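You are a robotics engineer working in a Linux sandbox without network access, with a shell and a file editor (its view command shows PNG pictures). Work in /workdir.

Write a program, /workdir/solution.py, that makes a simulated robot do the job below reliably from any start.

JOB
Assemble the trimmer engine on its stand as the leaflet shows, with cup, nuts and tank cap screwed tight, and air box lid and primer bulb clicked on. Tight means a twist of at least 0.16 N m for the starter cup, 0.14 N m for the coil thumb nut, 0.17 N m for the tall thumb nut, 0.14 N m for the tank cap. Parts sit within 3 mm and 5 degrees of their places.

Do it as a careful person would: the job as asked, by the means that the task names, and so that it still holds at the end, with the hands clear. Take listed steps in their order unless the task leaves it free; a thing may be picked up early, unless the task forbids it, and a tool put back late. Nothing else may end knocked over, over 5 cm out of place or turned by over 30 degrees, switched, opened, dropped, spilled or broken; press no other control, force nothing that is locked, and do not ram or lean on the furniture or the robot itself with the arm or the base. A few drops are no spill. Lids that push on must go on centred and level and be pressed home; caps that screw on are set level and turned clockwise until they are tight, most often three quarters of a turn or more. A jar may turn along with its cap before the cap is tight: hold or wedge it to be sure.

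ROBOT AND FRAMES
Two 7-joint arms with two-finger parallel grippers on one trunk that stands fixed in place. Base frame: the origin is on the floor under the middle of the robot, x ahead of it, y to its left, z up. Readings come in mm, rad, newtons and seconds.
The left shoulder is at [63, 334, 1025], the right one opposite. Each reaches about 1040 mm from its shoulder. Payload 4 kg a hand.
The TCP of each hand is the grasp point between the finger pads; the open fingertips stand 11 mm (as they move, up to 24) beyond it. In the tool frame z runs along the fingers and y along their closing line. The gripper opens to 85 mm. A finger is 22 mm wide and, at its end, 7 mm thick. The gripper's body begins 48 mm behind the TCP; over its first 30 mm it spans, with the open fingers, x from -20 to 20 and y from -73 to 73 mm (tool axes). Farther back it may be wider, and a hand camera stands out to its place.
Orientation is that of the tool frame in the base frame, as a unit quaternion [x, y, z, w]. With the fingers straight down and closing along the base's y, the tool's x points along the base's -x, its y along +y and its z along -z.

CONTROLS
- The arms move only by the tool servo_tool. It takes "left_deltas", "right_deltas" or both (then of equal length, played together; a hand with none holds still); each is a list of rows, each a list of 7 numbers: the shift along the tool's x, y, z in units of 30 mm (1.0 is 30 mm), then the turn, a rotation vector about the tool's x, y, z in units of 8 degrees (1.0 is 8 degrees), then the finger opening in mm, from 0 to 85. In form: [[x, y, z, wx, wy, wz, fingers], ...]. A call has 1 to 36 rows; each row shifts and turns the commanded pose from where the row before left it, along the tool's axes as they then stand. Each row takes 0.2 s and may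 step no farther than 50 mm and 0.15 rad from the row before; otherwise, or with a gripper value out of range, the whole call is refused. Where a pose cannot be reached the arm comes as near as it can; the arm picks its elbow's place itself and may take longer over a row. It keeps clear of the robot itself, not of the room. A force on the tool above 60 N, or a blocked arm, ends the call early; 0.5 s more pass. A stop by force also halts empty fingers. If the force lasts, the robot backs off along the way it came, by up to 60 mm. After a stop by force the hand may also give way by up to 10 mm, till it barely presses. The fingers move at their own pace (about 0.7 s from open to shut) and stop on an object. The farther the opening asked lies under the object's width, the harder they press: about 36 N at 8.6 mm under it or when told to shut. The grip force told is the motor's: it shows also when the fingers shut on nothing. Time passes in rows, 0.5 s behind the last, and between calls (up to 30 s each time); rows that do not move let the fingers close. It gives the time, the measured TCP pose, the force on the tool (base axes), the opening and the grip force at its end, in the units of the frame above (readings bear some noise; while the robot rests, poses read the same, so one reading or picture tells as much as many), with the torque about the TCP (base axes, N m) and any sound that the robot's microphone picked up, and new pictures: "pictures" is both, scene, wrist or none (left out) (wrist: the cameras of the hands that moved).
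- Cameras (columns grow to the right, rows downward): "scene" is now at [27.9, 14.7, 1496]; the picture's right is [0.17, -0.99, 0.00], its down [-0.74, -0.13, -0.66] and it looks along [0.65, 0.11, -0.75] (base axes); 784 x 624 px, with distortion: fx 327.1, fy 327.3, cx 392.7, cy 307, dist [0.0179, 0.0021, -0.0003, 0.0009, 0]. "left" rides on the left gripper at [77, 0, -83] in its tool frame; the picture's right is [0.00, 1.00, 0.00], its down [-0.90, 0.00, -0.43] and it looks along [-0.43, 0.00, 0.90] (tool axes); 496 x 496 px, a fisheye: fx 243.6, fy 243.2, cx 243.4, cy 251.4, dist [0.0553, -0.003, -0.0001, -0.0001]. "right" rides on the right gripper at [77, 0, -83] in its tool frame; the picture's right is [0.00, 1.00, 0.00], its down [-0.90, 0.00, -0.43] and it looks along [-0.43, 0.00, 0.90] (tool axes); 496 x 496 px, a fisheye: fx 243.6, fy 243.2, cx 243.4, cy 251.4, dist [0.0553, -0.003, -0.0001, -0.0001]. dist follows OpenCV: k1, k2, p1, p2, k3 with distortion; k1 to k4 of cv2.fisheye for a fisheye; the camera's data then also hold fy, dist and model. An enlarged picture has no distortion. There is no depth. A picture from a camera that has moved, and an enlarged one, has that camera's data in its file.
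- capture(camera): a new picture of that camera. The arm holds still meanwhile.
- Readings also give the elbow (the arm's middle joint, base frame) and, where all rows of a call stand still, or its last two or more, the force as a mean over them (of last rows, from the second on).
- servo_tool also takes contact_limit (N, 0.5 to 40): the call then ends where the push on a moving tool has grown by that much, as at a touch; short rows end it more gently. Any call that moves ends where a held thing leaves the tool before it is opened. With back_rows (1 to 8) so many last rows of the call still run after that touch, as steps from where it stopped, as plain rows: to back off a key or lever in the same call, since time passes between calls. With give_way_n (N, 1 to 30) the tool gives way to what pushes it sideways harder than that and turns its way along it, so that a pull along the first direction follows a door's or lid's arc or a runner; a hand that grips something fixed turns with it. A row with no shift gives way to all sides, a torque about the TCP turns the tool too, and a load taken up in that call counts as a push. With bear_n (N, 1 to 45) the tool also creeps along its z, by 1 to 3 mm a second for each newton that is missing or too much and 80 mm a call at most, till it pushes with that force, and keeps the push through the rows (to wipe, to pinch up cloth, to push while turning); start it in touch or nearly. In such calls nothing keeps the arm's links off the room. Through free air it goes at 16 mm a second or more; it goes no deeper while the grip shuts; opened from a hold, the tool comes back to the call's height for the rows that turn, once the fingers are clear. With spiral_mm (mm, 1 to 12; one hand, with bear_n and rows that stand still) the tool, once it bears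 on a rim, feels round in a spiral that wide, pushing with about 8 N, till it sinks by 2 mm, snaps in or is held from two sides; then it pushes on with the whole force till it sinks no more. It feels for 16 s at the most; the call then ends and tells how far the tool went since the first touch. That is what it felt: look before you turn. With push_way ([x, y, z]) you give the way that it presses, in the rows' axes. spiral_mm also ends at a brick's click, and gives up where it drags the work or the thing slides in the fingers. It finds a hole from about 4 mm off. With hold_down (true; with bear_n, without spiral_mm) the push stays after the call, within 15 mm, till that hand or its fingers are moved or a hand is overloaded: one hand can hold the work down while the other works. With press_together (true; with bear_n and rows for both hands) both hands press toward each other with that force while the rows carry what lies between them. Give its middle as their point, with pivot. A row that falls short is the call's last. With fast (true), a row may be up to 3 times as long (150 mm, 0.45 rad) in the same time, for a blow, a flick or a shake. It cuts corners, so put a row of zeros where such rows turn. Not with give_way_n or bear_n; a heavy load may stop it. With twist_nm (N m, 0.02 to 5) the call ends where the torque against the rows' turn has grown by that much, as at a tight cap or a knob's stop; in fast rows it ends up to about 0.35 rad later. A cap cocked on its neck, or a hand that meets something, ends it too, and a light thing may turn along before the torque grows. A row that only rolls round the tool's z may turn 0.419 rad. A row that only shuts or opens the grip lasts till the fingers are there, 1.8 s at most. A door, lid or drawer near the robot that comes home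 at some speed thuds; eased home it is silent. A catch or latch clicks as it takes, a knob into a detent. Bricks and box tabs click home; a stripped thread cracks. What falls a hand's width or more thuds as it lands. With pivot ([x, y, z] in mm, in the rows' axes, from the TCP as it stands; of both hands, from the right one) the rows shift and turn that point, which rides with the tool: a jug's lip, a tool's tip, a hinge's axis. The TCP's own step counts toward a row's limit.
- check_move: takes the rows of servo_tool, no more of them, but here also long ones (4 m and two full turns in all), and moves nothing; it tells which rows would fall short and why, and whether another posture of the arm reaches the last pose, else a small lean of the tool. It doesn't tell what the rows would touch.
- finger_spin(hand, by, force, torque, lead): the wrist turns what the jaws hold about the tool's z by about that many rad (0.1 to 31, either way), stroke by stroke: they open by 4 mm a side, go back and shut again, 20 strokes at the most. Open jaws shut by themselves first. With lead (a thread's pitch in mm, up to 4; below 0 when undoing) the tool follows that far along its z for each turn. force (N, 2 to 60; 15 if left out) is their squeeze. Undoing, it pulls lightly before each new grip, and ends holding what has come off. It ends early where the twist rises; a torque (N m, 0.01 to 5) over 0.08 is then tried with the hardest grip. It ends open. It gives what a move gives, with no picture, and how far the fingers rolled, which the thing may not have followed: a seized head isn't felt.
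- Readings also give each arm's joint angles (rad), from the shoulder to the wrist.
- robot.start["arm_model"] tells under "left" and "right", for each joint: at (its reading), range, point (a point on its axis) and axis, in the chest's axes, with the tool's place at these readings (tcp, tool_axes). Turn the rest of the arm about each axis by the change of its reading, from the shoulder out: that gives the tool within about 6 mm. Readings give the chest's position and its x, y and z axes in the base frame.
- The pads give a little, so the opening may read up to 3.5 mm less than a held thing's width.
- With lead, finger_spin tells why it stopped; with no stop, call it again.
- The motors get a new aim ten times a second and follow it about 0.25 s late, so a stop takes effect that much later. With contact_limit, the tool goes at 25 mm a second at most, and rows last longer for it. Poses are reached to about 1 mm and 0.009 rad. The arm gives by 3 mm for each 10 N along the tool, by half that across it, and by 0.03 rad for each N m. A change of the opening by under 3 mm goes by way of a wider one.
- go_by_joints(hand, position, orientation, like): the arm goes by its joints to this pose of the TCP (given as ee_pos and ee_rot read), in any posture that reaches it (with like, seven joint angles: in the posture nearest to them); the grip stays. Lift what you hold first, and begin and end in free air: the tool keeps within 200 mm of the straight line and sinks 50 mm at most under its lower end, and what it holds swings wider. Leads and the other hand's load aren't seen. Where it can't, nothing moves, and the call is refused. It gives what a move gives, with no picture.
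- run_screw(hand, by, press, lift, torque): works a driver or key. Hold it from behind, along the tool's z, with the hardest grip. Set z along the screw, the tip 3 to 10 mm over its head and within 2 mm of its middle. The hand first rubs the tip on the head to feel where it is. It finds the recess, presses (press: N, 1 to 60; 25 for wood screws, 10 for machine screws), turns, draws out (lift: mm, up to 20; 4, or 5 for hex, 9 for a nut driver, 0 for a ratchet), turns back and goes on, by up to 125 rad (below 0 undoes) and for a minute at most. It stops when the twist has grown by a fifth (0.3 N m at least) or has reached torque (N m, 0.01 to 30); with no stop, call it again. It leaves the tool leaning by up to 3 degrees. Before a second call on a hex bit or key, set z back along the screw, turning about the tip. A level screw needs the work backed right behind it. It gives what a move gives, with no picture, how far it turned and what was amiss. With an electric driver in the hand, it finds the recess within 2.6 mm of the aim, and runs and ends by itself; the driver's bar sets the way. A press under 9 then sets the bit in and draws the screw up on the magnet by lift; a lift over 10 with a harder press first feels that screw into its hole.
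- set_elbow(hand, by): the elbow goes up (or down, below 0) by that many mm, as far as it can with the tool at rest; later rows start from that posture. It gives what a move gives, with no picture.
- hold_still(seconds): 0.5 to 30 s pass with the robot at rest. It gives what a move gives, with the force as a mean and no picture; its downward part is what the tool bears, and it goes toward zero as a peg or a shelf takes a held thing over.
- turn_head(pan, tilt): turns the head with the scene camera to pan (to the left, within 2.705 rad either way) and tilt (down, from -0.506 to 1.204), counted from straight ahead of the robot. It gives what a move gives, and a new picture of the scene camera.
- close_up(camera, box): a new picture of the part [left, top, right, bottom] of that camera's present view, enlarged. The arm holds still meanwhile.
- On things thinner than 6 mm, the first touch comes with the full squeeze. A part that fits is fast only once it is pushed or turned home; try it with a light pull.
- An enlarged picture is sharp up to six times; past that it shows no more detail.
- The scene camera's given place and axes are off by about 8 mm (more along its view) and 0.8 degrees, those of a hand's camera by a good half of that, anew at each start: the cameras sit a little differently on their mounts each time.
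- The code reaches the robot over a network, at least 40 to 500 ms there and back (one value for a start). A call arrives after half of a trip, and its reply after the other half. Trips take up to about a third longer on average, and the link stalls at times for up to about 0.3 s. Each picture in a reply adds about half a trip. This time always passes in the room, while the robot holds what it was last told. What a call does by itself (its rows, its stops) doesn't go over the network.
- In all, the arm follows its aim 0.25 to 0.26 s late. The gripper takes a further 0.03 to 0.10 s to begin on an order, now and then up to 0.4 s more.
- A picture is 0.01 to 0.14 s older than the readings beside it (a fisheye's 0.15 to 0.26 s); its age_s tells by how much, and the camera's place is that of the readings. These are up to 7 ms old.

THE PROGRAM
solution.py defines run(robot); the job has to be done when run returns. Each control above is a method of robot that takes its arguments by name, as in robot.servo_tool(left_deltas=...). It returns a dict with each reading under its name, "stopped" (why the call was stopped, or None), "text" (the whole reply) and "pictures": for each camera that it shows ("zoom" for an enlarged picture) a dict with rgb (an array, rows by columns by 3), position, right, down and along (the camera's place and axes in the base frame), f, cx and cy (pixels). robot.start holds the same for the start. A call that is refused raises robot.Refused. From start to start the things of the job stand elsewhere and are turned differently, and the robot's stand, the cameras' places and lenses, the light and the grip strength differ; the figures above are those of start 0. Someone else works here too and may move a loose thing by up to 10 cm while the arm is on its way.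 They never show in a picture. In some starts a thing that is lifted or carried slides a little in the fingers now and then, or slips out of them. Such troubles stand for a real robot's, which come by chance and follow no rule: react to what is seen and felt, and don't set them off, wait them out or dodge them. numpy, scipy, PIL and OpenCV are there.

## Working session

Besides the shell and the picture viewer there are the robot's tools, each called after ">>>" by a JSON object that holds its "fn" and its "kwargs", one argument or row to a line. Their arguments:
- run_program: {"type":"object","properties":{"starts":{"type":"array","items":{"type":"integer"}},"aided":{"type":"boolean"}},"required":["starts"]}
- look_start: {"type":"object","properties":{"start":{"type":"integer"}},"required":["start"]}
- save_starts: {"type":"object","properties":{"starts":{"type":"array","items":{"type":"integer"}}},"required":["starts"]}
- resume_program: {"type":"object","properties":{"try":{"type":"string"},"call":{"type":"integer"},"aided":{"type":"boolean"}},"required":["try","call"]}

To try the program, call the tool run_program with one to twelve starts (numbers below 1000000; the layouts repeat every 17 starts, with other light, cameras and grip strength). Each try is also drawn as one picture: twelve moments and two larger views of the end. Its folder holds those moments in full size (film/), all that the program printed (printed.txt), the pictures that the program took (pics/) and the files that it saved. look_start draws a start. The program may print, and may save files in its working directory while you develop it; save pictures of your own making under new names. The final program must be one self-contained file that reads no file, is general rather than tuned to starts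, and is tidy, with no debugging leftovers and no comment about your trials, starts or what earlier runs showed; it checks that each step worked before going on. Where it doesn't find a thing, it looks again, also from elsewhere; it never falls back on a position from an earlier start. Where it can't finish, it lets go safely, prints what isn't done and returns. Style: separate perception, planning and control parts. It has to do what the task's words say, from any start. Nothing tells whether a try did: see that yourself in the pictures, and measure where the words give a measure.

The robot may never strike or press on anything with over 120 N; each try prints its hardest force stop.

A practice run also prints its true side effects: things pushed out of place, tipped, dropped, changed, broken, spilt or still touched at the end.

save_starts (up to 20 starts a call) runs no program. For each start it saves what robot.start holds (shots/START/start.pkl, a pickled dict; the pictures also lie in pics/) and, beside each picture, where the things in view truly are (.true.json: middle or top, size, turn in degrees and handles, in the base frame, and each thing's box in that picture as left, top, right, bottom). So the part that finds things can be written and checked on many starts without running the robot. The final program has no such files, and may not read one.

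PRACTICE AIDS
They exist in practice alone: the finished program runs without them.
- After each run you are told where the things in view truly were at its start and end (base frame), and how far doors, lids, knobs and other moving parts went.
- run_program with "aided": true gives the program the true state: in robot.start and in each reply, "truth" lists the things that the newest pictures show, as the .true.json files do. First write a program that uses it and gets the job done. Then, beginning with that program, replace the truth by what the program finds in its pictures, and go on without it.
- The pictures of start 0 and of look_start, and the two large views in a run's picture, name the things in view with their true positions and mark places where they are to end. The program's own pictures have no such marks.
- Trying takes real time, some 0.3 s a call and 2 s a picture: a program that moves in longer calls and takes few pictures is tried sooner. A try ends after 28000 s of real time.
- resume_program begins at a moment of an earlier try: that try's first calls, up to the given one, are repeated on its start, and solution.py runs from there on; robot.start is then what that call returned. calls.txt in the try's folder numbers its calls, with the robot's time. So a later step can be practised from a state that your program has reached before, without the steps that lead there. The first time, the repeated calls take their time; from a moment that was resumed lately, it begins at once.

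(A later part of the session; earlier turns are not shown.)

```bash
cd /workdir/dev/src; cat g_arm.py h_work.py
```

```text
# ======================================================================
# Control: moving the arms and taking pictures
# ======================================================================

class Trouble(Exception):
    """Something did not work; the step may be tried again."""


def camera_pose(picture):
    axes = np.array([picture['right'], picture['down'], picture['along']], float).T
    return frame(picture['position'], Rotation.from_matrix(axes).as_matrix())


def lens_pixels(lens, points):
    """Pixels of points, given in the camera's frame, in its full picture."""
    radius = np.maximum(np.hypot(points[:, 0], points[:, 1]), 1e-6)
    if lens.get('model') == 'fisheye':
        angle = np.arctan2(radius, points[:, 2])
        bent = angle * (1 + lens['dist'][0] * angle ** 2 + lens['dist'][1] * angle ** 4)
    else:
        slope = radius / np.maximum(points[:, 2], 1e-3)
        bent = slope * (1 + lens['dist'][0] * slope ** 2)
    return (lens['cx'], lens['cy']) + lens['f'] * points[:, :2] * (bent / radius)[:, None]


def enlarge(robot, camera, lens, target, radius):
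    """An enlarged picture of a ball round a target that is given in the camera's frame."""
    size = np.array(lens['rgb'].shape[1::-1])
    middle = lens_pixels(lens, target[None])[0]
    half = max(lens['f'] * math.atan2(radius, np.linalg.norm(target)), size[1] / 12) * size / size[1]
    half = np.minimum(half, size / 2)
    middle = np.clip(middle, half, size - half)
    return robot.close_up(camera=camera, box=[int(v) for v in (*(middle - half), *(middle + half))])['pictures']['zoom']


class Head:
    """The scene camera."""

    def __init__(self, robot):
        self.robot, self.lens = robot, robot.start['pictures']['scene']
        self.correction = np.eye(4)

    def turn(self, pan, tilt):
        self.lens = self.robot.turn_head(pan=pan, tilt=min(tilt, 1.2))['pictures']['scene']

    def face(self, target):
        way = np.asarray(target) - self.lens['position']
        self.turn(math.atan2(way[1], way[0]), math.atan2(-way[2], math.hypot(way[0], way[1])))

    def look_ahead(self):
        return self.look(apply(camera_pose(self.lens), (0, 0, 1000)), 530)

    def look(self, target, radius):
        local = apply(inverse(camera_pose(self.lens) @ self.correction), target)
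        picture = enlarge(self.robot, 'scene', self.lens, local, radius)
        return View(picture, camera_pose(picture) @ self.correction)


class Arm:
    """One arm with its gripper and its camera."""

    def __init__(self, robot, side):
        self.robot, self.side, self.clicks = robot, side, 0
        self.read(robot.start)
        joints = robot.start['arm_model'][side]['point']
        self.reach = Reach(np.add(robot.start['chest position'], (*joints[0][:2], joints[1][2])))
        self.lens = robot.start['pictures'][side]
        self.lens_offset = frame((self.pose @ CAMERA_MOUNT)[:3, 3] - self.lens['position'])
        self.mount = CAMERA_MOUNT
        self.opening = WIDEST

    def read(self, reply):
        side = self.side
        self.reply = reply
        self.pose = frame(reply[f'{side}_ee_pos'], Rotation.from_quat(reply[f'{side}_ee_rot']).as_matrix())
        self.gap = reply[f'{side}_finger_gap']
        self.joints = np.array(reply[f'{side}_joint angles'], float)
        self.force = np.array(reply.get(f'{side}_mean force', reply[f'{side}_wrist_force']), float)
        self.moment = np.array(reply[f'{side}_moment'], float)
        self.clicks += any(word in reply.get('text', '').partition('heard:')[2] for word in ('snap', 'click'))

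    @property
    def position(self):
        return self.pose[:3, 3]

    def rows(self, poses, stride=45.0):
        """Rows of servo_tool that lead through poses from where the hand is."""
        rows, here = [], self.pose
        for pose in poses:
            way = untwist(inverse(here) @ pose)
            count = math.ceil(max(np.linalg.norm(way[:3]) / stride, np.linalg.norm(way[3:]) / 8, 1e-6))
            for k in range(count):
                back = Rotation.from_rotvec(-np.radians(way[3:]) * k / count)
                rows.append([*(back.apply(way[:3]) / count / 30), *(way[3:] / count / 8), self.opening])
            here = pose
        return [[float(value) for value in row] for row in rows]

    def still(self, count):
        return [[0.0] * 6 + [float(self.opening)]] * count

    def play(self, rows, **options):
        """Runs rows; gives why they were stopped, or None."""
        for begin in range(0, len(rows), 36):
            self.read(self.robot.servo_tool(**{f'{self.side}_deltas': rows[begin:begin + 36]},
                                            pictures='none', **options))
            if self.reply['stopped']:
                break
        return self.reply['stopped']

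    def follow(self, poses, stride=45.0, rest=4, **options):
        return self.play(self.rows(poses, stride) + self.still(rest), **options)

    def home_in(self, pose, within=0.6, tries=3):
        """Goes to a nearby pose and corrects the small error with which moves end."""
        for _ in range(tries):
            miss = untwist(inverse(pose) @ self.pose)
            if np.linalg.norm((self.position - pose[:3, 3])[:2]) < within and np.abs(miss).max() < 1.5:
                break
            self.follow([pose if np.abs(miss[3:]).max() > 0.7 else frame(pose[:3, 3], self.pose[:3, :3])], 12, rest=3)

    def down(self):
        """The way down in the tool's axes."""
        return (-self.pose[2, :3]).tolist()

    def set_opening(self, opening):
        self.opening = float(np.clip(opening, 0, WIDEST))
        self.play(self.still(3))

    def swing_to(self, pose):
        """Goes to a pose by the joints, into the plain posture with the elbow up."""
        sign = -1 if self.side == 'left' else 1
        shoulder, elbow, wrist = self.reach.bends(pose)
        like = (sign * self.reach.bearing(pose[:3, 3]), shoulder, 0, elbow, 0, wrist, sign * self.reach.roll(pose))
        try:
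            self.read(self.robot.go_by_joints(
                hand=self.side, position=pose[:3, 3].tolist(),
                orientation=Rotation.from_matrix(pose[:3, :3]).as_quat().tolist(), like=np.radians(like).tolist()))
        except self.robot.Refused:
            self.follow([self.reach.eased(between) for between in self.reach.between(self.pose, pose)])

    @property
    def contorted(self):
        """Whether the shoulder or the wrist has flipped toward its stops."""
        return self.joints[[1, 5]].min() < 0 or np.abs(self.joints[[0, 2, 4]]).max() > 2.0

    def raise_elbow(self):
        if abs(self.reach.swivel(self.pose, np.array(self.reply[f'{self.side}_elbow']))) > 20:
            self.read(self.robot.set_elbow(hand=self.side, by=300))

    def look(self, target, radius):
        """An enlarged view of a ball round a target; it also brings the hand's pose up to date."""
        local = apply(inverse(self.pose @ self.mount), target)
        picture = enlarge(self.robot, self.side, self.lens, local, radius)
        self.pose = self.lens_offset @ camera_pose(picture) @ inverse(CAMERA_MOUNT)
        return View(picture, self.pose @ self.mount, [(fingers_shape(round(self.gap)), self.pose)])


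# ======================================================================
# Control: getting about the bench and keeping track of the things there
# ======================================================================

@dataclass(eq=False)
class Part:
    """A part of the kit: its step, its pose (None: not known), the point where it was last, the points where
    taking it up has failed, whether it is screwed tight or clicked on, and whether its step is done."""
    step: Step
    pose: np.ndarray = None
    last_seen: np.ndarray = None
    misses: tuple = ()
    fast: bool = False
    done: bool = False

    @property
    def kind(self):
        return self.step.kind

    def misses_at(self, pose):
        middle = apply(pose, self.kind.shape.middle)
        return sum(np.linalg.norm(middle - miss) < 8 for miss in self.misses)

    def forget(self):
        if self.pose is not None:
            self.pose, self.last_seen = None, apply(self.pose, self.kind.shape.middle)


class Workplace:
    """The robot at its bench: what it knows of the things there, and how it gets about."""

    def __init__(self, robot):
        self.head = Head(robot)
        self.arms = {side: Arm(robot, side) for side in ('left', 'right')}
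        self.reaches = {side: arm.reach for side, arm in self.arms.items()}
        self.parts = [Part(step) for step in STEPS]
        self.stand = self.leaflet = None
        self.places, self.memories, self.lookouts = [], [], []

    @property
    def level(self):
        return self.stand[2, 3]

    def seat(self, part):
        return self.stand @ shift(*part.step.seat)

    def things(self, without=()):
        """Shapes and poses of all that is known to stand on the bench."""
        things = [(STAND, self.stand), (LEAFLET, self.leaflet)]
        things += [(part.kind.shape, part.pose) for part in self.parts if part not in without]
        return [thing for thing in things if thing[1] is not None]

    def relief(self, without=()):
        return Relief(self.things(without), self.stand)

    @staticmethod
    def rest_pose(arm):
        outward = np.sign(arm.reach.shoulder[1])
        return hand_pose(arm.reach.shoulder + (370, outward * 290, -65), outward * 40, 10)

    def travel(self, arm, pose, load=None):
        """Takes a hand to a pose over whatever is in the way: high when empty, low with a load."""
        relief, hand = self.relief(), [HAND_BODY.cloud, fingers_shape(round(arm.gap)).cloud]
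        if load is None:
            far = np.linalg.norm((pose[:3, 3] - arm.position)[:2]) > 60
            path = plan_path(arm.reach, relief, [arm.pose, *arm.reach.between(arm.pose, pose, 36)],
                             np.vstack([*hand, fingers_shape(round(arm.opening)).cloud]), self.level + 110 * far)
        else:
            line = carrying_line(arm.reach, relief, arm.pose, pose, load, self.places)
            path = plan_path(arm.reach, relief, line, np.vstack([*hand, load]))
        swing = abs(arm.reach.side_lean(pose) - arm.reach.side_lean(arm.pose))
        for leg in np.array_split(path, min(1 + int(swing / 25), len(path))):
            stopped = arm.follow(leg, 48)
            note('travelled', len(leg), arm.position - leg[-1][:3, 3], arm.joints, round(arm.reply[arm.side + '_elbow'][1]), tail(arm))
            if stopped or np.linalg.norm(arm.position - leg[-1][:3, 3]) > 12:
                raise Trouble(f'the {arm.side} arm did not get there ({stopped or "out of reach"})')
            arm.raise_elbow()

    def park(self, arm):
        rest = self.rest_pose(arm)
        if self.stand is not None and np.linalg.norm(arm.position - rest[:3, 3]) > 30:
            self.travel(arm, rest)
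        if arm.contorted:
            arm.swing_to(rest)

    def make_way_for(self, arm):
        for other in self.arms.values():
            if other is not arm:
                self.park(other)

    def get_ready(self):
        """Clears the view, finds the stand, the leaflet and the parts, and calibrates the cameras on the stand."""
        for arm in self.arms.values():
            arm.swing_to(self.rest_pose(arm))
        wide, seen = self.look_for_stand()
        self.stand, self.leaflet = seen, find_leaflet(wide, seen)
        close = self.head.look(apply(seen, STAND.middle), 240)
        stands = [self.calibrate(arm) for arm in self.arms.values()]
        self.stand = stands[0] @ twist(untwist(inverse(stands[0]) @ stands[1]) / 2)
        self.head.correction = calibrate_head(close, seen, self.stand)
        wide.pose = wide.pose @ self.head.correction
        self.leaflet = find_leaflet(wide, self.stand)
        self.remember(self.survey())
        for _, _, memory in self.lookouts:
            memory.things = self.things()
        seen = [part.pose[:3, 3] for part in self.parts if part.pose is not None]
        self.places = bench_places([*seen, *apply(self.stand, STAND.hulls[0])], self.level)
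        for part in self.parts:
            if part.pose is None:
                with suppress(Trouble):
                    self.find_again(part)

    def look_for_stand(self):
        """Turns the head until it sees the stand; gives a wide view centred on that, and the stand's pose."""
        for tilt, pan in product((0.82, 0.6, 1.05), (0.0, 0.4, -0.4, 0.8, -0.8)):
            self.head.turn(pan, tilt)
            stand = find_stand(self.head.look_ahead())
            if stand is not None:
                self.head.face(apply(stand, (0, 0, 40)))
                wide = self.head.look_ahead()
                stand = find_stand(wide)
                if stand is not None:
                    return wide, stand
        raise Trouble('the stand is not to be seen')

    def look_at_stand(self, arm, pose):
        self.make_way_for(arm)
        arm.opening = WIDEST
        self.travel(arm, pose)
        arm.play(arm.still(2))
        return arm.look(apply(self.stand, (30, 0, 50)), 175)

    def calibrate(self, arm):
        """Looks at the stand from four sides; corrects the hand's camera and gives the stand's pose."""
        target = apply(self.stand, (30, 0, 50))
        for farther in (0, 30, -15):
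            poses = [arm.reach.eased(viewing_pose(target, arm.reach.bearing(target) + aside, tilt, distance + farther))
                     for aside, tilt, distance in ((0, 24, 270), (-55, 44, 255), (0, 30, 215), (55, 44, 255))]
            views = [self.look_at_stand(arm, pose) for pose in poses]
            error, stand, support = calibrate_hand(views, self.stand)
            note('calibrated', arm.side, untwist(error), stand[:3, 3], heading(stand), support)
            if support > 0.5:
                arm.mount = arm.mount @ error
                self.lookouts += [(arm, pose, Memory(view, [])) for pose, view in zip(poses, views)]
                return stand
        raise Trouble(f'the {arm.side} camera does not make out the stand')

    def overview(self):
        """Views of the whole bench by the scene camera."""
        self.make_way_for(None)
        return [self.head.look(apply(self.stand, (-10, y, 10)), 235) for y in (-320, 0, 320)]

    def remember(self, views):
        self.memories = [Memory(view, self.things()) for view in views]

    def survey(self, without=()):
        """Checks that the loose parts are where they were, and looks on the bench for those that are not.
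        Gives the views that it took."""
        views = self.overview()
        missing = [part for part in self.parts if not part.done and part not in without
                   and (part.pose is None or not still_there(views, part.kind, part.pose, self.things([part])))]
        found = find_parts(views, [part.kind for part in missing], self.level, self.things(without=missing))
        note('survey', [(part.kind.name, None if pose is None else pose[:3, 3].round().tolist()) for part, pose in zip(missing, found) if pose is None or len(missing) < 10])
        for part, pose in zip(missing, found):
            if pose is not None:
                part.pose = pose
        return views

    def look_round(self, spot, radius, distance):
        """Views of a ball round a spot from three sides, by the nearer hand."""
        arm, views = min(self.arms.values(), key=lambda arm: np.linalg.norm(arm.reach.shoulder - spot)), []
        self.make_way_for(arm)
        arm.opening = WIDEST
        for pose in plan_looks(arm.reach, self.relief(), spot, distance):
            self.travel(arm, pose)
            views.append(arm.look(spot, radius))
        return views

    def spots_to_try(self, part, changes):
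        """Points where a part may be: where something new shows, where it was last, then what ever wider
        looks turn up. What these show to be new is added to `changes`."""
        kind, relief, seat = part.kind, self.relief(), apply(self.seat(part), part.kind.shape.middle)

        def spots_in(views):
            return likely_spots(views, kind, relief, self.things(), (STAND, LEAFLET))[:4]

        overview = [change.view for change in changes]
        if part.last_seen is not None and np.linalg.norm((part.last_seen - seat)[:2]) < 20:
            yield seat
        yield from new_spots(changes, kind, relief)[:6]
        if part.last_seen is not None:
            under = np.array([*part.last_seen[:2], relief.heights(part.last_seen[None])[0] + 8])
            yield under
            for arm, pose, memory in self.lookouts:
                if relief.rise(apply(pose, fingers_shape(WIDEST).cloud), 12) < -15:
                    changes.append(Change(memory, self.look_at_stand(arm, pose), self.level, self.things()))
            yield from new_spots(changes[len(overview):], kind, relief)[:12]
            yield from spots_in(self.look_round(under, 150, 280))
        yield from spots_in(overview)
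        for y, x in product((0, -260, 260, -480, 480), (110, -90)):
            yield from spots_in(self.look_round(apply(self.stand, (x, y, 20)), 180, 300))

    def examine(self, part, spot, changes):
        """Looks closely at a spot; gives how surely the part lies there, and its pose."""
        kind, seat, known = part.kind, self.seat(part), self.things()
        if self.leaflet is not None and LEAFLET.distance(apply(inverse(self.leaflet), [spot]))[0] < 12:
            return 0.0, None
        views = self.look_round(spot, 1.3 * kind.shape.size + 26, 190 + kind.shape.size)
        on_pin = [shift(z=z) @ seat for z in np.arange(0, part.step.entry, 4)]
        support, pose = fit_lying(views, kind, spot, self.relief().floors(spot, kind.shape.size), known,
                                  on_pin if np.linalg.norm((spot - seat[:3, 3])[:2]) < 30 else ())
        dump('fit', views=views, spot=spot, kind=kind.name, known=known, pose=pose)
        twins = [other.pose for other in self.parts if other.kind is kind and other.pose is not None]
        if pose is None or any(np.linalg.norm((pose - twin)[:3, 3]) < kind.shape.size for twin in twins):
            return 0.0, None
        news = max(change.share(kind.shape, pose) for change in changes)
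        note('tried', spot.round(), support, 'exp', exposure(views, kind.shape, pose, known), 'news', news, apply(pose, kind.shape.middle), round(lean(pose)))
        return support * exposure(views, kind.shape, pose, known) + 0.2 * news - 0.08 * part.misses_at(pose), pose

    def find_again(self, part):
        """Looks for a part that has been moved, has fallen or sits in doubt, and takes its pose.

        The smaller it is, the better a fit has to be; the longer the search takes, the less.
        """
        size, views = part.kind.shape.size, self.survey(without=[part])
        changes = [Change(memory, view, self.level, self.things()) for memory, view in zip(self.memories, views)]
        best, sure = (0.0, None), 0.66 + 1.8 / size
        for count, spot in enumerate(distinct(self.spots_to_try(part, changes), 4 + 0.6 * size)):
            with suppress(Trouble):
                best = max(best, self.examine(part, spot, changes), key=first)
            if best[0] > sure - min(0.015 * count, 0.12):
                break
        if best[0] < sure - 0.2:
            raise Trouble('it is not to be seen')
        part.pose = best[1]
```

```bash
cd /workdir/dev/src; cat i_skills.py
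```

```text
# ======================================================================
# Control: the skills
# ======================================================================

class Handling:
    """What one hand does with one part, by a plan."""

    def __init__(self, place, part, plan):
        self.place, self.part, self.plan, self.shape = place, part, plan, part.kind.shape
        self.arm, self.width = place.arms[plan.side], plan.grip.width
        self.hold = inverse(plan.grasp)
        note('####', place.parts.index(part), part.kind.name, type(self).__name__, plan.side, 'tilt', round(180 - lean(part.pose @ plan.grasp)), round(180 - lean(plan.goal @ plan.grasp)), 'grip', plan.grip.width, 'to', plan.goal[:3, 3].round(), round(lean(plan.goal)), 'from', part.pose[:3, 3].round(), round(lean(part.pose)))

    @property
    def carried(self):
        """The pose of the part if it is in the fingers."""
        return self.arm.pose @ self.hold

    @property
    def height(self):
        """How far the held part is over its goal."""
        return self.carried[2, 3] - self.plan.goal[2, 3]

    @property
    def holding(self):
        return self.arm.opening == 0 and abs(self.arm.gap - self.width) < 4.5

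    def run(self):
        clicks = self.arm.clicks
        try:
            self.work()
        except Trouble:
            self.give_up()
            raise
        finally:
            if self.part.step.clicks and self.arm.clicks > clicks:
                self.part.fast = True

    def work(self):
        raise NotImplementedError

    def give_up(self):
        self.part.forget()
        self.let_go()

    def look(self, pose):
        return self.arm.look(apply(pose, self.shape.middle), 1.1 * self.shape.size + 12)

    def depth(self, pose):
        """How far the fingertips go down past the top of the part at a pose."""
        tips = apply(pose @ self.plan.grasp, fingers_shape(round(self.width)).skin)
        return apply(pose, self.shape.skin)[:, 2].max() - tips[:, 2].min()

    def hover(self, pose, rise):
        self.place.make_way_for(self.arm)
        self.arm.opening = min(self.width + self.plan.room, WIDEST)
        self.place.travel(self.arm, shift(z=rise) @ pose @ self.plan.grasp)

    def take_hold(self, pose, clearance=4.0):
        """Brings the fingers down round the part and shuts them."""
        arm, grasp = self.arm, pose @ self.plan.grasp
        away = unit(UP - grasp[2, 1] * grasp[:3, 1])
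        arm.follow([frame(away * (self.depth(pose) + clearance)) @ grasp], 15, rest=2)
        arm.follow([grasp], 5, rest=1, contact_limit=8)
        note('down', arm.position - grasp[:3, 3], tail(arm))
        if np.linalg.norm(arm.position - grasp[:3, 3]) > 4:
            raise Trouble('the fingers met something beside it')

    def shut(self):
        self.arm.set_opening(0)
        if not self.holding:
            raise Trouble('the fingers did not shut on it')

    def let_go(self):
        arm = self.arm
        if arm.opening == 0 and arm.gap > 3:
            arm.set_opening(max(self.width, arm.gap) + TIGHT_ROOM)
        above = [arm.reach.eased(shift(z=rise) @ arm.pose) for rise in (20, 45)]
        if arm.follow(above, 12):
            arm.follow(above[1:], 12)

    def inspect(self, height):
        """Looks whether the part is at a height over its seat; if that isn't plain, its pose counts as unknown."""
        expected, others = shift(z=height) @ self.plan.goal, self.place.things(without=[self.part])
        view = self.look(expected)
        fits = [fit_pose([view], self.shape, shift(z=rise) @ expected, (0.3, 0.3, 2, 0.7, 0.7, 2), screens=others)
                for rise in (0, 3, 6, 10)]
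        supports = [edge_support(view, self.shape, pose, others) for pose in fits]
        best = int(np.argmax(supports - 0.02 * np.arange(len(fits))))
        note('inspected', untwist(inverse(expected) @ fits[best]), np.array(supports))
        self.part.pose = expected
        if supports[best] < 0.55 or fits[best][2, 3] > expected[2, 3] + 2.5 or lean(fits[best]) > 3:
            self.part.forget()

    def turn_about_part(self, rows, **options):
        return self.arm.play(rows, pivot=self.hold[:3, 3].tolist(), **options)

    def turning(self, degrees, step, sink=0.0):
        """Rows that turn the hand clockwise about the part's axis."""
        count, down = math.ceil(abs(degrees) / step), -self.hold[:3, 2]
        return [[*(down * sink / count / 30).tolist(), *(down * degrees / count / 8).tolist(), self.arm.opening]] * count

    def stroke(self, degrees, twist_limit, step=8.5):
        """Shuts the fingers and turns with a light push until the twist reaches a limit; gives how far it went."""
        arm, before = self.arm, self.arm.pose
        arm.opening = 0.0
        rows = arm.still(1) + self.turning(degrees, step, sink=degrees / STROKE)
        stopped = self.turn_about_part(rows, twist_nm=twist_limit)
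        state(self, 'stroke %.2f' % twist_limit)
        if not self.holding:
            raise Trouble('the fingers lost it on its thread')
        return min(wrap(heading(before) - heading(arm.pose)), degrees - 1) if stopped else degrees


class Carrying(Handling):
    """Takes a part up and sets it down elsewhere."""

    def __init__(self, place, part, plan):
        super().__init__(place, part, plan)
        self.origin, self.lifted, self.bias = part.pose, False, np.zeros(6)

    def work(self):
        self.pick()
        self.set_down(self.plan.goal)

    def give_up(self):
        if self.lifted and self.holding:
            with suppress(Trouble):
                self.set_down(self.origin)
                return
            self.arm.follow([shift(z=self.place.level - self.carried[2, 3]) @ self.arm.pose], 4, contact_limit=8)
        if self.lifted:
            self.part.pose = self.carried
        else:
            self.part.misses += (apply(self.origin, self.shape.middle),)
        super().give_up()

    def fit_resting(self, view):
        """Corrects the pose of the part where it rests."""
        guess, others = self.part.pose, self.place.things(without=[self.part])
        guess = (match_edges(view, self.shape, [guess], 5) or [guess])[0]
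        pose = fit_pose([view], self.shape, guess, (2, 2, 0, 0, 0, 4), about=frame(apply(guess, self.shape.middle)), screens=others)
        note('seen', (pose - self.part.pose)[:2, 3], edge_support(view, self.shape, pose, others))
        if edge_support(view, self.shape, pose, others) < 0.5:
            raise Trouble('it is not where it was')
        self.part.pose = self.origin = pose

    def pick(self):
        arm, part = self.arm, self.part
        self.hover(part.pose, max(HOVER, self.depth(part.pose) + 14))
        self.fit_resting(self.look(part.pose))
        self.take_hold(part.pose)
        self.shut()
        view = self.look(part.pose)
        self.fit_resting(view)
        self.hold = inverse(arm.pose) @ part.pose
        self.bias = np.clip(self.slide_seen(view)[1], -1.5, 1.5)
        note('gripped', arm.gap, arm.reply[arm.side + '_gripper_force'], untwist(self.plan.grasp @ self.hold), 'bias', self.bias)
        arm.follow([shift(z=10) @ arm.pose], 5, rest=3, contact_limit=15)
        if self.holding and arm.force[2] < -8:
            raise Trouble('it is stuck')
        part.forget()
        self.lifted = True
        self.check_hold()

    def between_pads(self):
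        """The point between the pads, with z up and y along the closing line."""
        across = unit(self.arm.pose[:3, 1] * (1, 1, 0))
        return frame(apply(self.arm.pose, (0, 0, fingertip(self.width) - 5)), np.c_[np.cross(across, UP), across, UP])

    def slide_seen(self, view, drops=(0,)):
        """How well, and by what slide and swing between the pads, the part fits a picture."""
        about, fits = self.between_pads(), []
        for drop in drops:
            pose = fit_pose([view], self.shape, shift(z=-drop) @ self.carried, (0.5, 0.3, 2, 0.3, 4, 0.3),
                            about=shift(z=-drop) @ about)
            fits.append((edge_support(view, self.shape, pose), untwist(inverse(about) @ pose @ inverse(self.carried) @ about)))
            if fits[-1][0] > 0.8:
                break
        return max(fits, key=first)

    def check_hold(self):
        """Makes sure that the part is still in the fingers, and notes how it has slid there."""
        if not self.holding:
            raise Trouble('it slipped out of the fingers')
        support, slide = self.slide_seen(self.look(self.carried), (0, 4, 8, 12))
        slide = slide - self.bias
        note('hold', slide, support, self.arm.gap)
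        if support < 0.5:
            raise Trouble('it sits oddly in the fingers')
        if slide[2] < -1.5 or abs(slide[4]) > max(4, 100 / self.shape.size):
            about = self.between_pads()
            self.hold = inverse(self.arm.pose) @ about @ twist(slide) @ inverse(about) @ self.carried
            self.bias = np.zeros(6)
            note('SLID')

    def carry(self, pose):
        self.place.travel(self.arm, pose @ inverse(self.hold), apply(self.hold, self.shape.cloud))

    def set_down(self, pose):
        self.carry(shift(z=14) @ pose)
        self.arm.follow([shift(z=-1) @ pose @ inverse(self.hold)], 4, rest=2, contact_limit=5)
        state(self, 'set down')
        self.part.pose = self.carried
        self.part.forget()
        self.let_go()


class Dragging(Handling):
    """Drags a part with the fingertips on its top."""

    def work(self):
        arm, pose = self.arm, self.part.pose
        self.hover(pose, HOVER)
        arm.follow([shift(z=5) @ pose @ self.plan.grasp], 15, rest=2)
        arm.follow([shift(z=-3) @ pose @ self.plan.grasp], 2, rest=1, contact_limit=3)
        state(self, 'touch')
        arm.follow([frame((self.plan.goal - pose)[:3, 3] - 0.7 * UP) @ arm.pose], 5, rest=1, contact_limit=12)
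        state(self, 'dragged')
        self.give_up()


class Placing(Carrying):
    """Puts a part on its pin, and starts it on its thread if it has one."""

    def work(self):
        step = self.part.step
        self.pick()
        self.carry(shift(z=step.entry + 12) @ self.plan.goal)
        if not any(self.insert() for _ in range(3)):
            raise Trouble('it does not go onto its pin')
        down = self.height < step.rest + 2.5
        self.part.pose, self.lifted = self.carried, False
        if step.thread and down:
            self.stroke(FIRST_TURN, step.thread.tight)
        self.let_go()
        self.inspect(step.rest if step.thread else 0.0)

    def insert(self):
        """Lowers the part over its pin, feeling round for the way where it sticks; gives whether it went on."""
        arm, step = self.arm, self.part.step
        self.check_hold()
        arm.home_in(shift(z=step.entry + 3) @ self.plan.goal @ inverse(self.hold))
        state(self, 'aimed')
        arm.follow([shift(z=step.rest - 2.5 - self.height) @ arm.pose], 4, rest=2, contact_limit=8)
        state(self, 'lowered')
        for _ in range(2):
            if self.holding and self.height > step.rest + 2:
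                arm.play(arm.still(2), bear_n=10, push_way=arm.down(), spiral_mm=3)
                state(self, 'SPIRAL')
        if not self.holding:
            raise Trouble('it slipped out of the fingers')
        if self.height < max(step.rest + 2.5, step.entry - 5):
            return True
        arm.follow([shift(z=step.entry + 12 - self.height) @ arm.pose], 8)
        return False


class Pressing(Handling):
    """Presses a part home until it clicks."""

    def work(self):
        seat = self.plan.goal
        self.hover(seat, self.depth(seat) + 12)
        self.take_hold(shift(z=self.part.step.rest) @ seat, 6)
        self.shut()
        clicked = self.press((8, 14, 20))
        self.let_go()
        if not clicked:
            clicked = self.press_from_above()
        if not clicked:
            raise Trouble('it does not click')
        self.inspect(0.0)

    def press(self, forces):
        """Presses down harder and harder; gives whether a click was heard."""
        arm, clicks = self.arm, self.arm.clicks
        for force in forces:
            if arm.clicks == clicks:
                arm.play(arm.still(5), bear_n=force, push_way=arm.down())
                state(self, 'pressed')
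        return arm.clicks > clicks

    def press_from_above(self):
        """Presses on the middle of the part's top with the fingertips."""
        arm, gap = self.arm, 0.4 * self.width
        rotation = (self.plan.goal @ self.plan.grasp)[:3, :3]
        top = apply(self.plan.goal, (0, 0, self.shape.height))
        touching = frame(top - rotation @ (-PAD_HALF_WIDTH, 0, fingertip(gap)), rotation)
        arm.opening = gap
        arm.follow([shift(z=self.part.step.rest + 10) @ touching], 15, rest=2)
        arm.follow([shift(z=-2) @ touching], 4, rest=1, contact_limit=6)
        self.hold = inverse(touching) @ self.plan.goal
        state(self, 'touch')
        clicked = self.press((12, 20, 28, 36))
        self.let_go()
        return clicked


class Screwing(Handling):
    """Turns a part down its thread, stroke by stroke, and tightens it."""

    def work(self):
        step, home = self.part.step, shift(z=1) @ self.plan.goal
        self.hover(home, self.depth(home) + step.rest + 10)
        self.take_hold(home, step.rest + 4)
        turns = 0.0
        while not self.part.fast:
            if turns > step.rest / step.thread.pitch + 3:
                raise Trouble('it does not get tight')
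            miss = untwist(inverse(home @ self.plan.grasp) @ self.arm.pose)
            turned = self.stroke(STROKE, step.thread.tight)
            self.turn_back(turned, 0.7 * miss)
            turns += turned / 360
            note('   back', turns, untwist(inverse(home) @ self.carried))
            if turned < STROKE:
                self.part.fast = self.tighten()
        self.let_go()
        self.inspect(0.0)

    def turn_back(self, degrees, miss=np.zeros(6)):
        """Opens the fingers and turns back for a new stroke, making up for the miss at the start of the last."""
        arm = self.arm
        arm.opening = self.width + TIGHT_ROOM
        back = self.turning(-degrees, 8.5, sink=-degrees / STROKE) if degrees > 0.5 else []
        amends = [*(-miss[:3] / 30).tolist(), *(-miss[3:] / 8).tolist(), arm.opening]
        self.turn_about_part(arm.still(1) + back + [amends] + arm.still(1))

    def tighten(self):
        """Turns on slowly until the twist is well over tight; gives whether it is tight.

        A weak grip slips before that. Then the twist is measured in a brisk stroke, and since the arm
        backs off from such a stop, a last stroke goes on with all that the grip bears.
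        """
        tight = self.part.step.thread.tight
        reached = 1.6 * tight
        if self.stroke(SLOW_STROKE, reached, step=2.2) == SLOW_STROKE:
            self.turn_back(SLOW_STROKE)
            reached = tight + 0.02
            turned = self.stroke(STROKE, reached)
            self.turn_back(turned)
            if turned == STROKE:
                return False
            self.stroke(STROKE, 3 * tight)
        print(f'{self.part.kind.name}: tightened to {reached:.2f} N m or more')
        return True


# ======================================================================
# The job
# ======================================================================

def next_handling(place, part):
    """The skill that takes a part on from where it is, or None if no hand can get at it."""
    step, seat, relief, reaches = part.step, place.seat(part), place.relief(without=[part]), place.reaches
    if height_on_pin(part.kind, part.pose, seat) < step.rest + 2.8 and (step.thread or step.clicks) and not part.fast:
        options = [(Screwing if step.thread else Pressing, lambda: plan_fastening(step, seat, relief, reaches))]
    else:
        part.fast = False
        options = [(Placing, lambda: plan_placing(step, part.pose, seat, relief, reaches)),
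                   (Carrying, lambda: plan_righting(part.kind, part.pose, place.places, relief, reaches)),
                   (Dragging, lambda: plan_dragging(part.kind, part.pose, relief, reaches))]
        if part.misses_at(part.pose) == 2:
            part.misses += (apply(part.pose, part.kind.shape.middle),)
            options.reverse()
    for skill, planner in options:
        plan = planner()
        if plan is not None:
            return skill(place, part, plan)
    return None


def complete(place, part):
    """Works on a part until its step is done; gives whether it is."""
    step = part.step
    for _ in range(14):
        if part.pose is None:
            place.find_again(part)
        if height_on_pin(part.kind, part.pose, place.seat(part)) < 2.8 and (part.fast or not (step.thread or step.clicks)):
            part.done = True
            break
        handling = next_handling(place, part)
        if handling is None:
            raise Trouble('no hand can get at it')
        try:
            handling.run()
        except Trouble as trouble:
            print(f'{part.kind.name}: {trouble}')
            note('TROUBLE', trouble)
            part.forget()
    return part.done


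def assemble(place):
    place.get_ready()
    for part in place.parts:
        if not complete(place, part):
            break
        place.remember(place.survey())


def run(robot):
    place = Workplace(robot)
    try:
        assemble(place)
    except Trouble as trouble:
        print(trouble)
    for arm in place.arms.values():
        with suppress(Trouble):
            place.park(arm)
    left = [part.kind.name for part in place.parts if not part.done]
    print('Not done: ' + ', '.join(left) if left else 'The engine is assembled.')
```

```bash
cd /workdir; cat dev/dn.py dev/ed.py dev/survey.py dev/pics.py | head -150; ls runs | tail -30; python3 dev/dn.py 030_start34 | cut -c1-220
```

```text
import sys,re
# dn.py run [all] : per-part drop histories (failed or long ones only)
L=open(f'/workdir/runs/{sys.argv[1]}/notes.txt').read().split('\n'); cur=[]
for l in L:
    if not re.search(r'DROP|####|TROUBLE|GAVE|RESULT|tried|truth|SLID|SPIRAL|CRASH|Error',l): continue
    l=re.sub(r'\.\d(?=[] ])','',l); l=re.sub(r'the (left|right) arm did not get there','arm:',l); l=re.sub(r'; the commanded.*|rss \d+|exp 1.00 ','',l)
    cur.append(l[:140])
    if 'RESULT' in l:
        n=sum('####' in x for x in cur); t=sum('tried' in x for x in cur)
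        if 'False' in l or n>4 or t>3 or len(sys.argv)>2:
            last=None
            for x in cur[1:]:
                if 'TROUBLE dropped' in x: continue
                if 'truth' in x:
                    k=x.split('truth')[1]
                    if k==last: continue
                    last=k
                print(x)
            print()
        else: print('   ok:',' | '.join([re.sub(r'.*DROP','',x) for x in cur if 'DROP' in x]+[re.sub(r'.*news \S+','',x) for x in cur if 'tried' in x]+[x.split('TROUBLE')[1] for x in cur if 'TROUBLE' in x and 'dropped' not in x]))
        cur=[]
def sub(f,a,b,cnt=1):
    f='/workdir/dev/src/'+f; s=open(f).read(); assert s.count(a)>=1,(f,a[:60]); open(f,'w').write(s.replace(a,b,cnt))
def between(f,a,b,new):
    f='/workdir/dev/src/'+f; s=open(f).read(); i=s.index(a); j=s.index(b,i) if b else len(s); open(f,'w').write(s[:i]+new+s[j:])
import pickle,glob,json,numpy as np,cv2
def lib():
    ns={}
    src=''.join(open(f).read() for f in sorted(glob.glob('/workdir/dev/src/*.py')))
    open('/tmp/sol_lib.py','w').write(src)
    import importlib,sys
    sys.path.insert(0,'/tmp'); import sol_lib; return sol_lib
def log(s):
    d=[p for p in glob.glob(f'/workdir/runs/01[012]_start{s}')][0]
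    return pickle.load(open(d+'/log.pkl','rb'))
def truth(s):
    f=glob.glob(f'/workdir/shots/{s}/pics/*scene.true.json')[0]
    return json.load(open(f))
def grid(imgs,out,cols,w=None):
    if w: imgs=[cv2.resize(i,(w,int(i.shape[0]*w/i.shape[1])),interpolation=cv2.INTER_AREA) for i in imgs]
    H=max(i.shape[0] for i in imgs);W=max(i.shape[1] for i in imgs)
    rows=(len(imgs)+cols-1)//cols; o=np.zeros((rows*H,cols*W,3),np.uint8)
    for k,i in enumerate(imgs): o[k//cols*H:k//cols*H+i.shape[0],k%cols*W:k%cols*W+i.shape[1]]=i
    cv2.imwrite(out,o[...,::-1])
np.set_printoptions(suppress=True,precision=2,linewidth=170)
S=lib()
def view(e):
    v=S.View(e,e['pose'],[(S.fingers_shape(85),e['tool'])] if e.get('tool') is not None else [])
    return v
def draw(v,items,k=1,im=None,col=(0,255,0),screens=()):
    if im is None: im=cv2.resize(v.rgb,None,fx=k,fy=k,interpolation=cv2.INTER_CUBIC)
    for shape,pose in items:
        P,T=v.edges_of(shape,pose,screens)
        for u in v.project(S.apply(pose,P)): cv2.circle(im,tuple(np.round(((u+0.5)*k-0.5)*16).astype(int)),14,col,-1,cv2.LINE_AA,4)
    return im
KINDS=[S.FLYWHEEL,S.CUP,S.SPACER,S.COIL,S.COIL_NUT,S.BULB,S.FILTER,S.LID,S.MOUNT,S.TANK,S.CAP,S.COVER,S.STARTER,S.TALL_NUT]
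NAMES={'finned flywheel':S.FLYWHEEL,'pleated filter':S.FILTER,**{k.name:k for k in KINDS}}
TRUE_STAND=S.flat(695,100,740)
def true_parts(s):
    out=[]
    for t in truth(s)['things']:
        k=NAMES.get(t['name'])
        if k is None: continue
        yaw=t['yaw']+90
        p=S.flat(t['centre'][0],t['centre'][1],740,yaw)@S.shift(-k.shape.middle[0],-k.shape.middle[1])
        out.append((k,p))
    return out
def scene_views(s):
    l=log(s); vs=[view(e) for e in l['scene']]
    st=S.fit_pose([vs[4]],S.STAND,l['stand'],[10,10,20,0,0,3],reaches=(8,5,3,2))
    c0=S.inverse(vs[4].pose)@TRUE_STAND@S.inverse(st)@vs[4].pose
    c0=S.frame(c0[:3,3]) if 0 else c0
    six=S.untwist(c0)
    n=S.fit_edges([vs[4]],S.STAND,lambda n,c:(c@c0@S.twist(n),TRUE_STAND),[8,8,12,.8,.8,.8],(3,2,1.2,1,1))
    for v in vs: v.pose=v.pose@c0@S.twist(n)
    return vs
from survey import *
import re
def zooms(run,cam='scene'):
    """call number -> picture dict, for close-ups of a camera"""
    d=glob.glob(f'/workdir/runs/{run}')[0]
    files=sorted(glob.glob(d+'/pics/*_zoom.png'),key=lambda f:int(f.split('/')[-1].split('_')[0]))
    calls=re.findall(r"^#(\d+) close_up {'camera': '(\w+)'",open(d+'/calls.log').read(),re.M)
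    return {int(n):f for (n,c),f in zip(calls,files) if c==cam}
def load(f,corr=np.eye(4)):
    p=json.load(open(f[:-4]+'.json')); p['rgb']=cv2.imread(f)[...,::-1].copy()
    return S.View(p,S.camera_pose(p)@corr)
def head_corr(run):
    z=zooms(run); v=load(z[7]); return S.calibrate_head(v,S.find_stand(load(z[6])),TRUE_STAND)
025_start18
025_start19
025_start20
025_start21
025_start22
025_start23
025_start24
025_start25
025_start26
025_start27
025_start28
025_start29
026_start23
027_start18
027_start19
027_start20
027_start21
027_start22
027_start23
028_start18
029_start18
029_start23
030_start30
030_start31
030_start32
030_start33
030_start34
030_start35
030_start36
030_start37
   ok:  flywheel 5/17 [594 295 764] |  [594 302 753] 0
   ok:  starter cup 12/14 [695 101 857] |  [694 100 824] 180 |  [669 124 830] 0
   ok:  coil spacer 6/13 [676 135 860] |  [589 168 746] 90 |  [755 -277 744] 0
221: DROP coil spacer 9/13 [736 48 878]
233:    truth [([757, 126, 805], 180), ([715, 59, 753], 0)]
233: tried [757 74 805] 0.23 news 0.00 [757 74 828] 0
240: tried [619 -21 743] 0.39 news 0.00 [621 -4 755] 90
246: tried [616 -11 744] 0.26 news 0.00 [620 7 746] 90
253: tried [756 73 840] 0.36 news 0.00 [765 56 806] 96
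296: tried [761 228 763] 0.67 exp 0.77 news 0.09 [776 227 757] 91
302: tried [657 217 762] 0.51 exp 0.74 news 0.40 [654 214 755] 98
309: tried [686 -11 789] 0.63 exp 0.85 news 0.34 [686 -25 757] 90
316: tried [692 163 871] 0.87 exp 0.68 news 0.26 [695 165 797] 10
323: tried [687 -21 790] 0.91 exp 0.73 news 0.48 [685 -5 751] 95
323: GAVE UP coil spacer no hand can get at it
327: RESULT 3 coil spacer False 277 s 

   ok:  primer bulb 9/15 [653 -26 798] |  [691 -18 761] 0 |  [647 -31 757] 0
   ok:  air filter 8/10 [761 -16 806] |  [768 -15 757] 177 |  [731 -71 754] 0 |  [725 -218 748] 0
459: DROP air box lid 13/15 [761 -16 817]
471:    truth [([743, -92, 761], 156)]
471: tried [761 -16 799] 0.66 news 0.00 [761 -15 799] 0
477: tried [737 -86 747] 0.72 news 0.89 [743 -92 749] 178
477: #### 9 air box lid Dragging right tilt 8 8 grip 0 to [698 -92 760] 178 from [743 -92 760] 178
492:    truth [([726, -92, 759], 159)]
492: tried [721 -90 747] 0.69 news 0.96 [726 -92 749] 180
492: #### 9 air box lid Carrying right tilt 6 6 grip 67.60 to [606 -219 760] 180 from [727 -92 759] 180
500: TROUBLE it is not where it was
510:    truth [([724, -93, 759], 160)]
510: tried [719 -91 747] 0.69 news 0.97 [724 -92 749] 180
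510: #### 9 air box lid Carrying right tilt 6 6 grip 67.60 to [606 -219 760] 180 from [725 -93 759] 180
519: TROUBLE it is not where it was
529:    truth [([725, -93, 759], 160)]
529: tried [719 -90 747] 0.73 news 0.97 [725 -92 749] 180
529: #### 9 air box lid Dragging right tilt 8 8 grip 0 to [680 -92 759] 180 from [725 -92 759] 180
544:    truth [([711, -96, 759], 161)]
544: tried [707 -91 747] 0.72 news 0.98 [711 -96 748] 180
544: #### 9 air box lid Carrying right tilt 6 6 grip 67.60 to [606 -219 760] 180 from [711 -96 759] 180
553: TROUBLE it is not where it was
563:    truth [([708, -97, 758], 161)]
563: tried [703 -92 748] 0.72 news 0.99 [708 -96 748] 180
563: #### 9 air box lid Carrying right tilt 6 6 grip 67.60 to [606 -219 760] 180 from [709 -97 759] 180
586:    truth [([604, -220, 750], 180)]
586: tried [589 -218 747] 0.96 news 0.88 [604 -219 749] 180
586: #### 9 air box lid Carrying right tilt 30 48 grip 55.50 to [604 341 777] 102 from [604 -219 760] 180
605: GAVE UP air box lid too long
609: RESULT 9 air box lid False 430 s 

   ok:  tank mount 14/16 [769 222 788] |  [772 226 756] 111 |  [694 284 747] 111 |  [598 414 749] 0
693: DROP tank mount 13/20 [659 263 774]
705:    truth [([769, 222, 769], 0), ([661, 297, 748], 111)]
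705: tried [661 296 747] 0.79 news 0.99 [661 298 748] 111
705: #### 11 tank mount Carrying left tilt 22 22 grip 19.20 to [602 343 752] 111 from [662 289 752] 111
727:    truth [([769, 222, 769], 0), ([605, 349, 748], 111)]
727: tried [594 317 747] 0.44 news 0.89 [606 332 752] 99
733: tried [594 332 747] 0.73 news 0.71 [606 349 749] 111
733: #### 11 tank mount Carrying left tilt 30 57 grip 21 to [782 -248 744] 24 from [602 341 753] 111
758:    truth [([769, 222, 769], 0), ([782, -250, 749], 0)]
758: tried [569 324 747] 0.35 news 0.87 [565 320 746] 180
765: tried [779 -249 746] 0.95 news 0.97 [782 -249 749] 0
765: #### 11 tank mount Placing right tilt 24 24 grip 12 to [661 222 760] 0 from [782 -250 740] 0
780: SPIRAL at [-0.43 0.25 -0.40 -0.02 0.69 0.15] F [-0.92 -2 4] M [-0.01 -0.06 -0.05] 11.90 stopped in row 2 (right hand): it sank and bear
783: RESULT 11 tank mount True 199 s 

797: DROP fuel tank 23/24 [715 222 791]
809:    truth [([664, 309, 768], 90)]
809: tried [715 222 800] 0.24 exp 0.85 news 0.00 [703 169 767] 90
815: tried [640 301 766] 0.74 news 0.82 [664 309 768] 90
815: #### 12 fuel tank Carrying left tilt 18 18 grip 66.00 to [596 -250 768] 90 from [655 277 768] 90
837:    truth [([606, -220, 768], 90)]
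837: tried [588 -216 765] 0.83 news 0.97 [606 -218 768] 90
837: #### 12 fuel tank Carrying right tilt 36 49 grip 31 to [606 348 742] 5 from [596 -250 768] 90
846: TROUBLE it is not where it was
857:    truth [([607, -220, 768], 90)]
857: tried [589 -216 765] 0.83 news 0.97 [606 -219 768] 90
857: #### 12 fuel tank Carrying right tilt 36 54 grip 31 to [606 381 740] 0 from [596 -250 768] 90
866: TROUBLE it is not where it was
877:    truth [([606, -222, 768], 90)]
877: tried [588 -218 766] 0.85 news 0.97 [606 -221 767] 90
877: #### 12 fuel tank Dragging right tilt 8 8 grip 0 to [552 -264 768] 90 from [595 -253 768] 90
892:    truth [([571, -231, 768], 90)]
892: tried [552 -225 766] 0.84 news 0.97 [570 -229 768] 90
892: #### 12 fuel tank Carrying right tilt 36 54 grip 31 to [606 381 740] 0 from [560 -261 768] 90
915:    truth [([604, 383, 785], 13)]
915: tried [596 390 766] 0.40 news 0.96 [604 381 777] 5
921: tried [539 447 766] 0.22 news 0.92 [594 415 767] 90
957: GAVE UP fuel tank too long
961: RESULT 12 fuel tank False 463 s 
```

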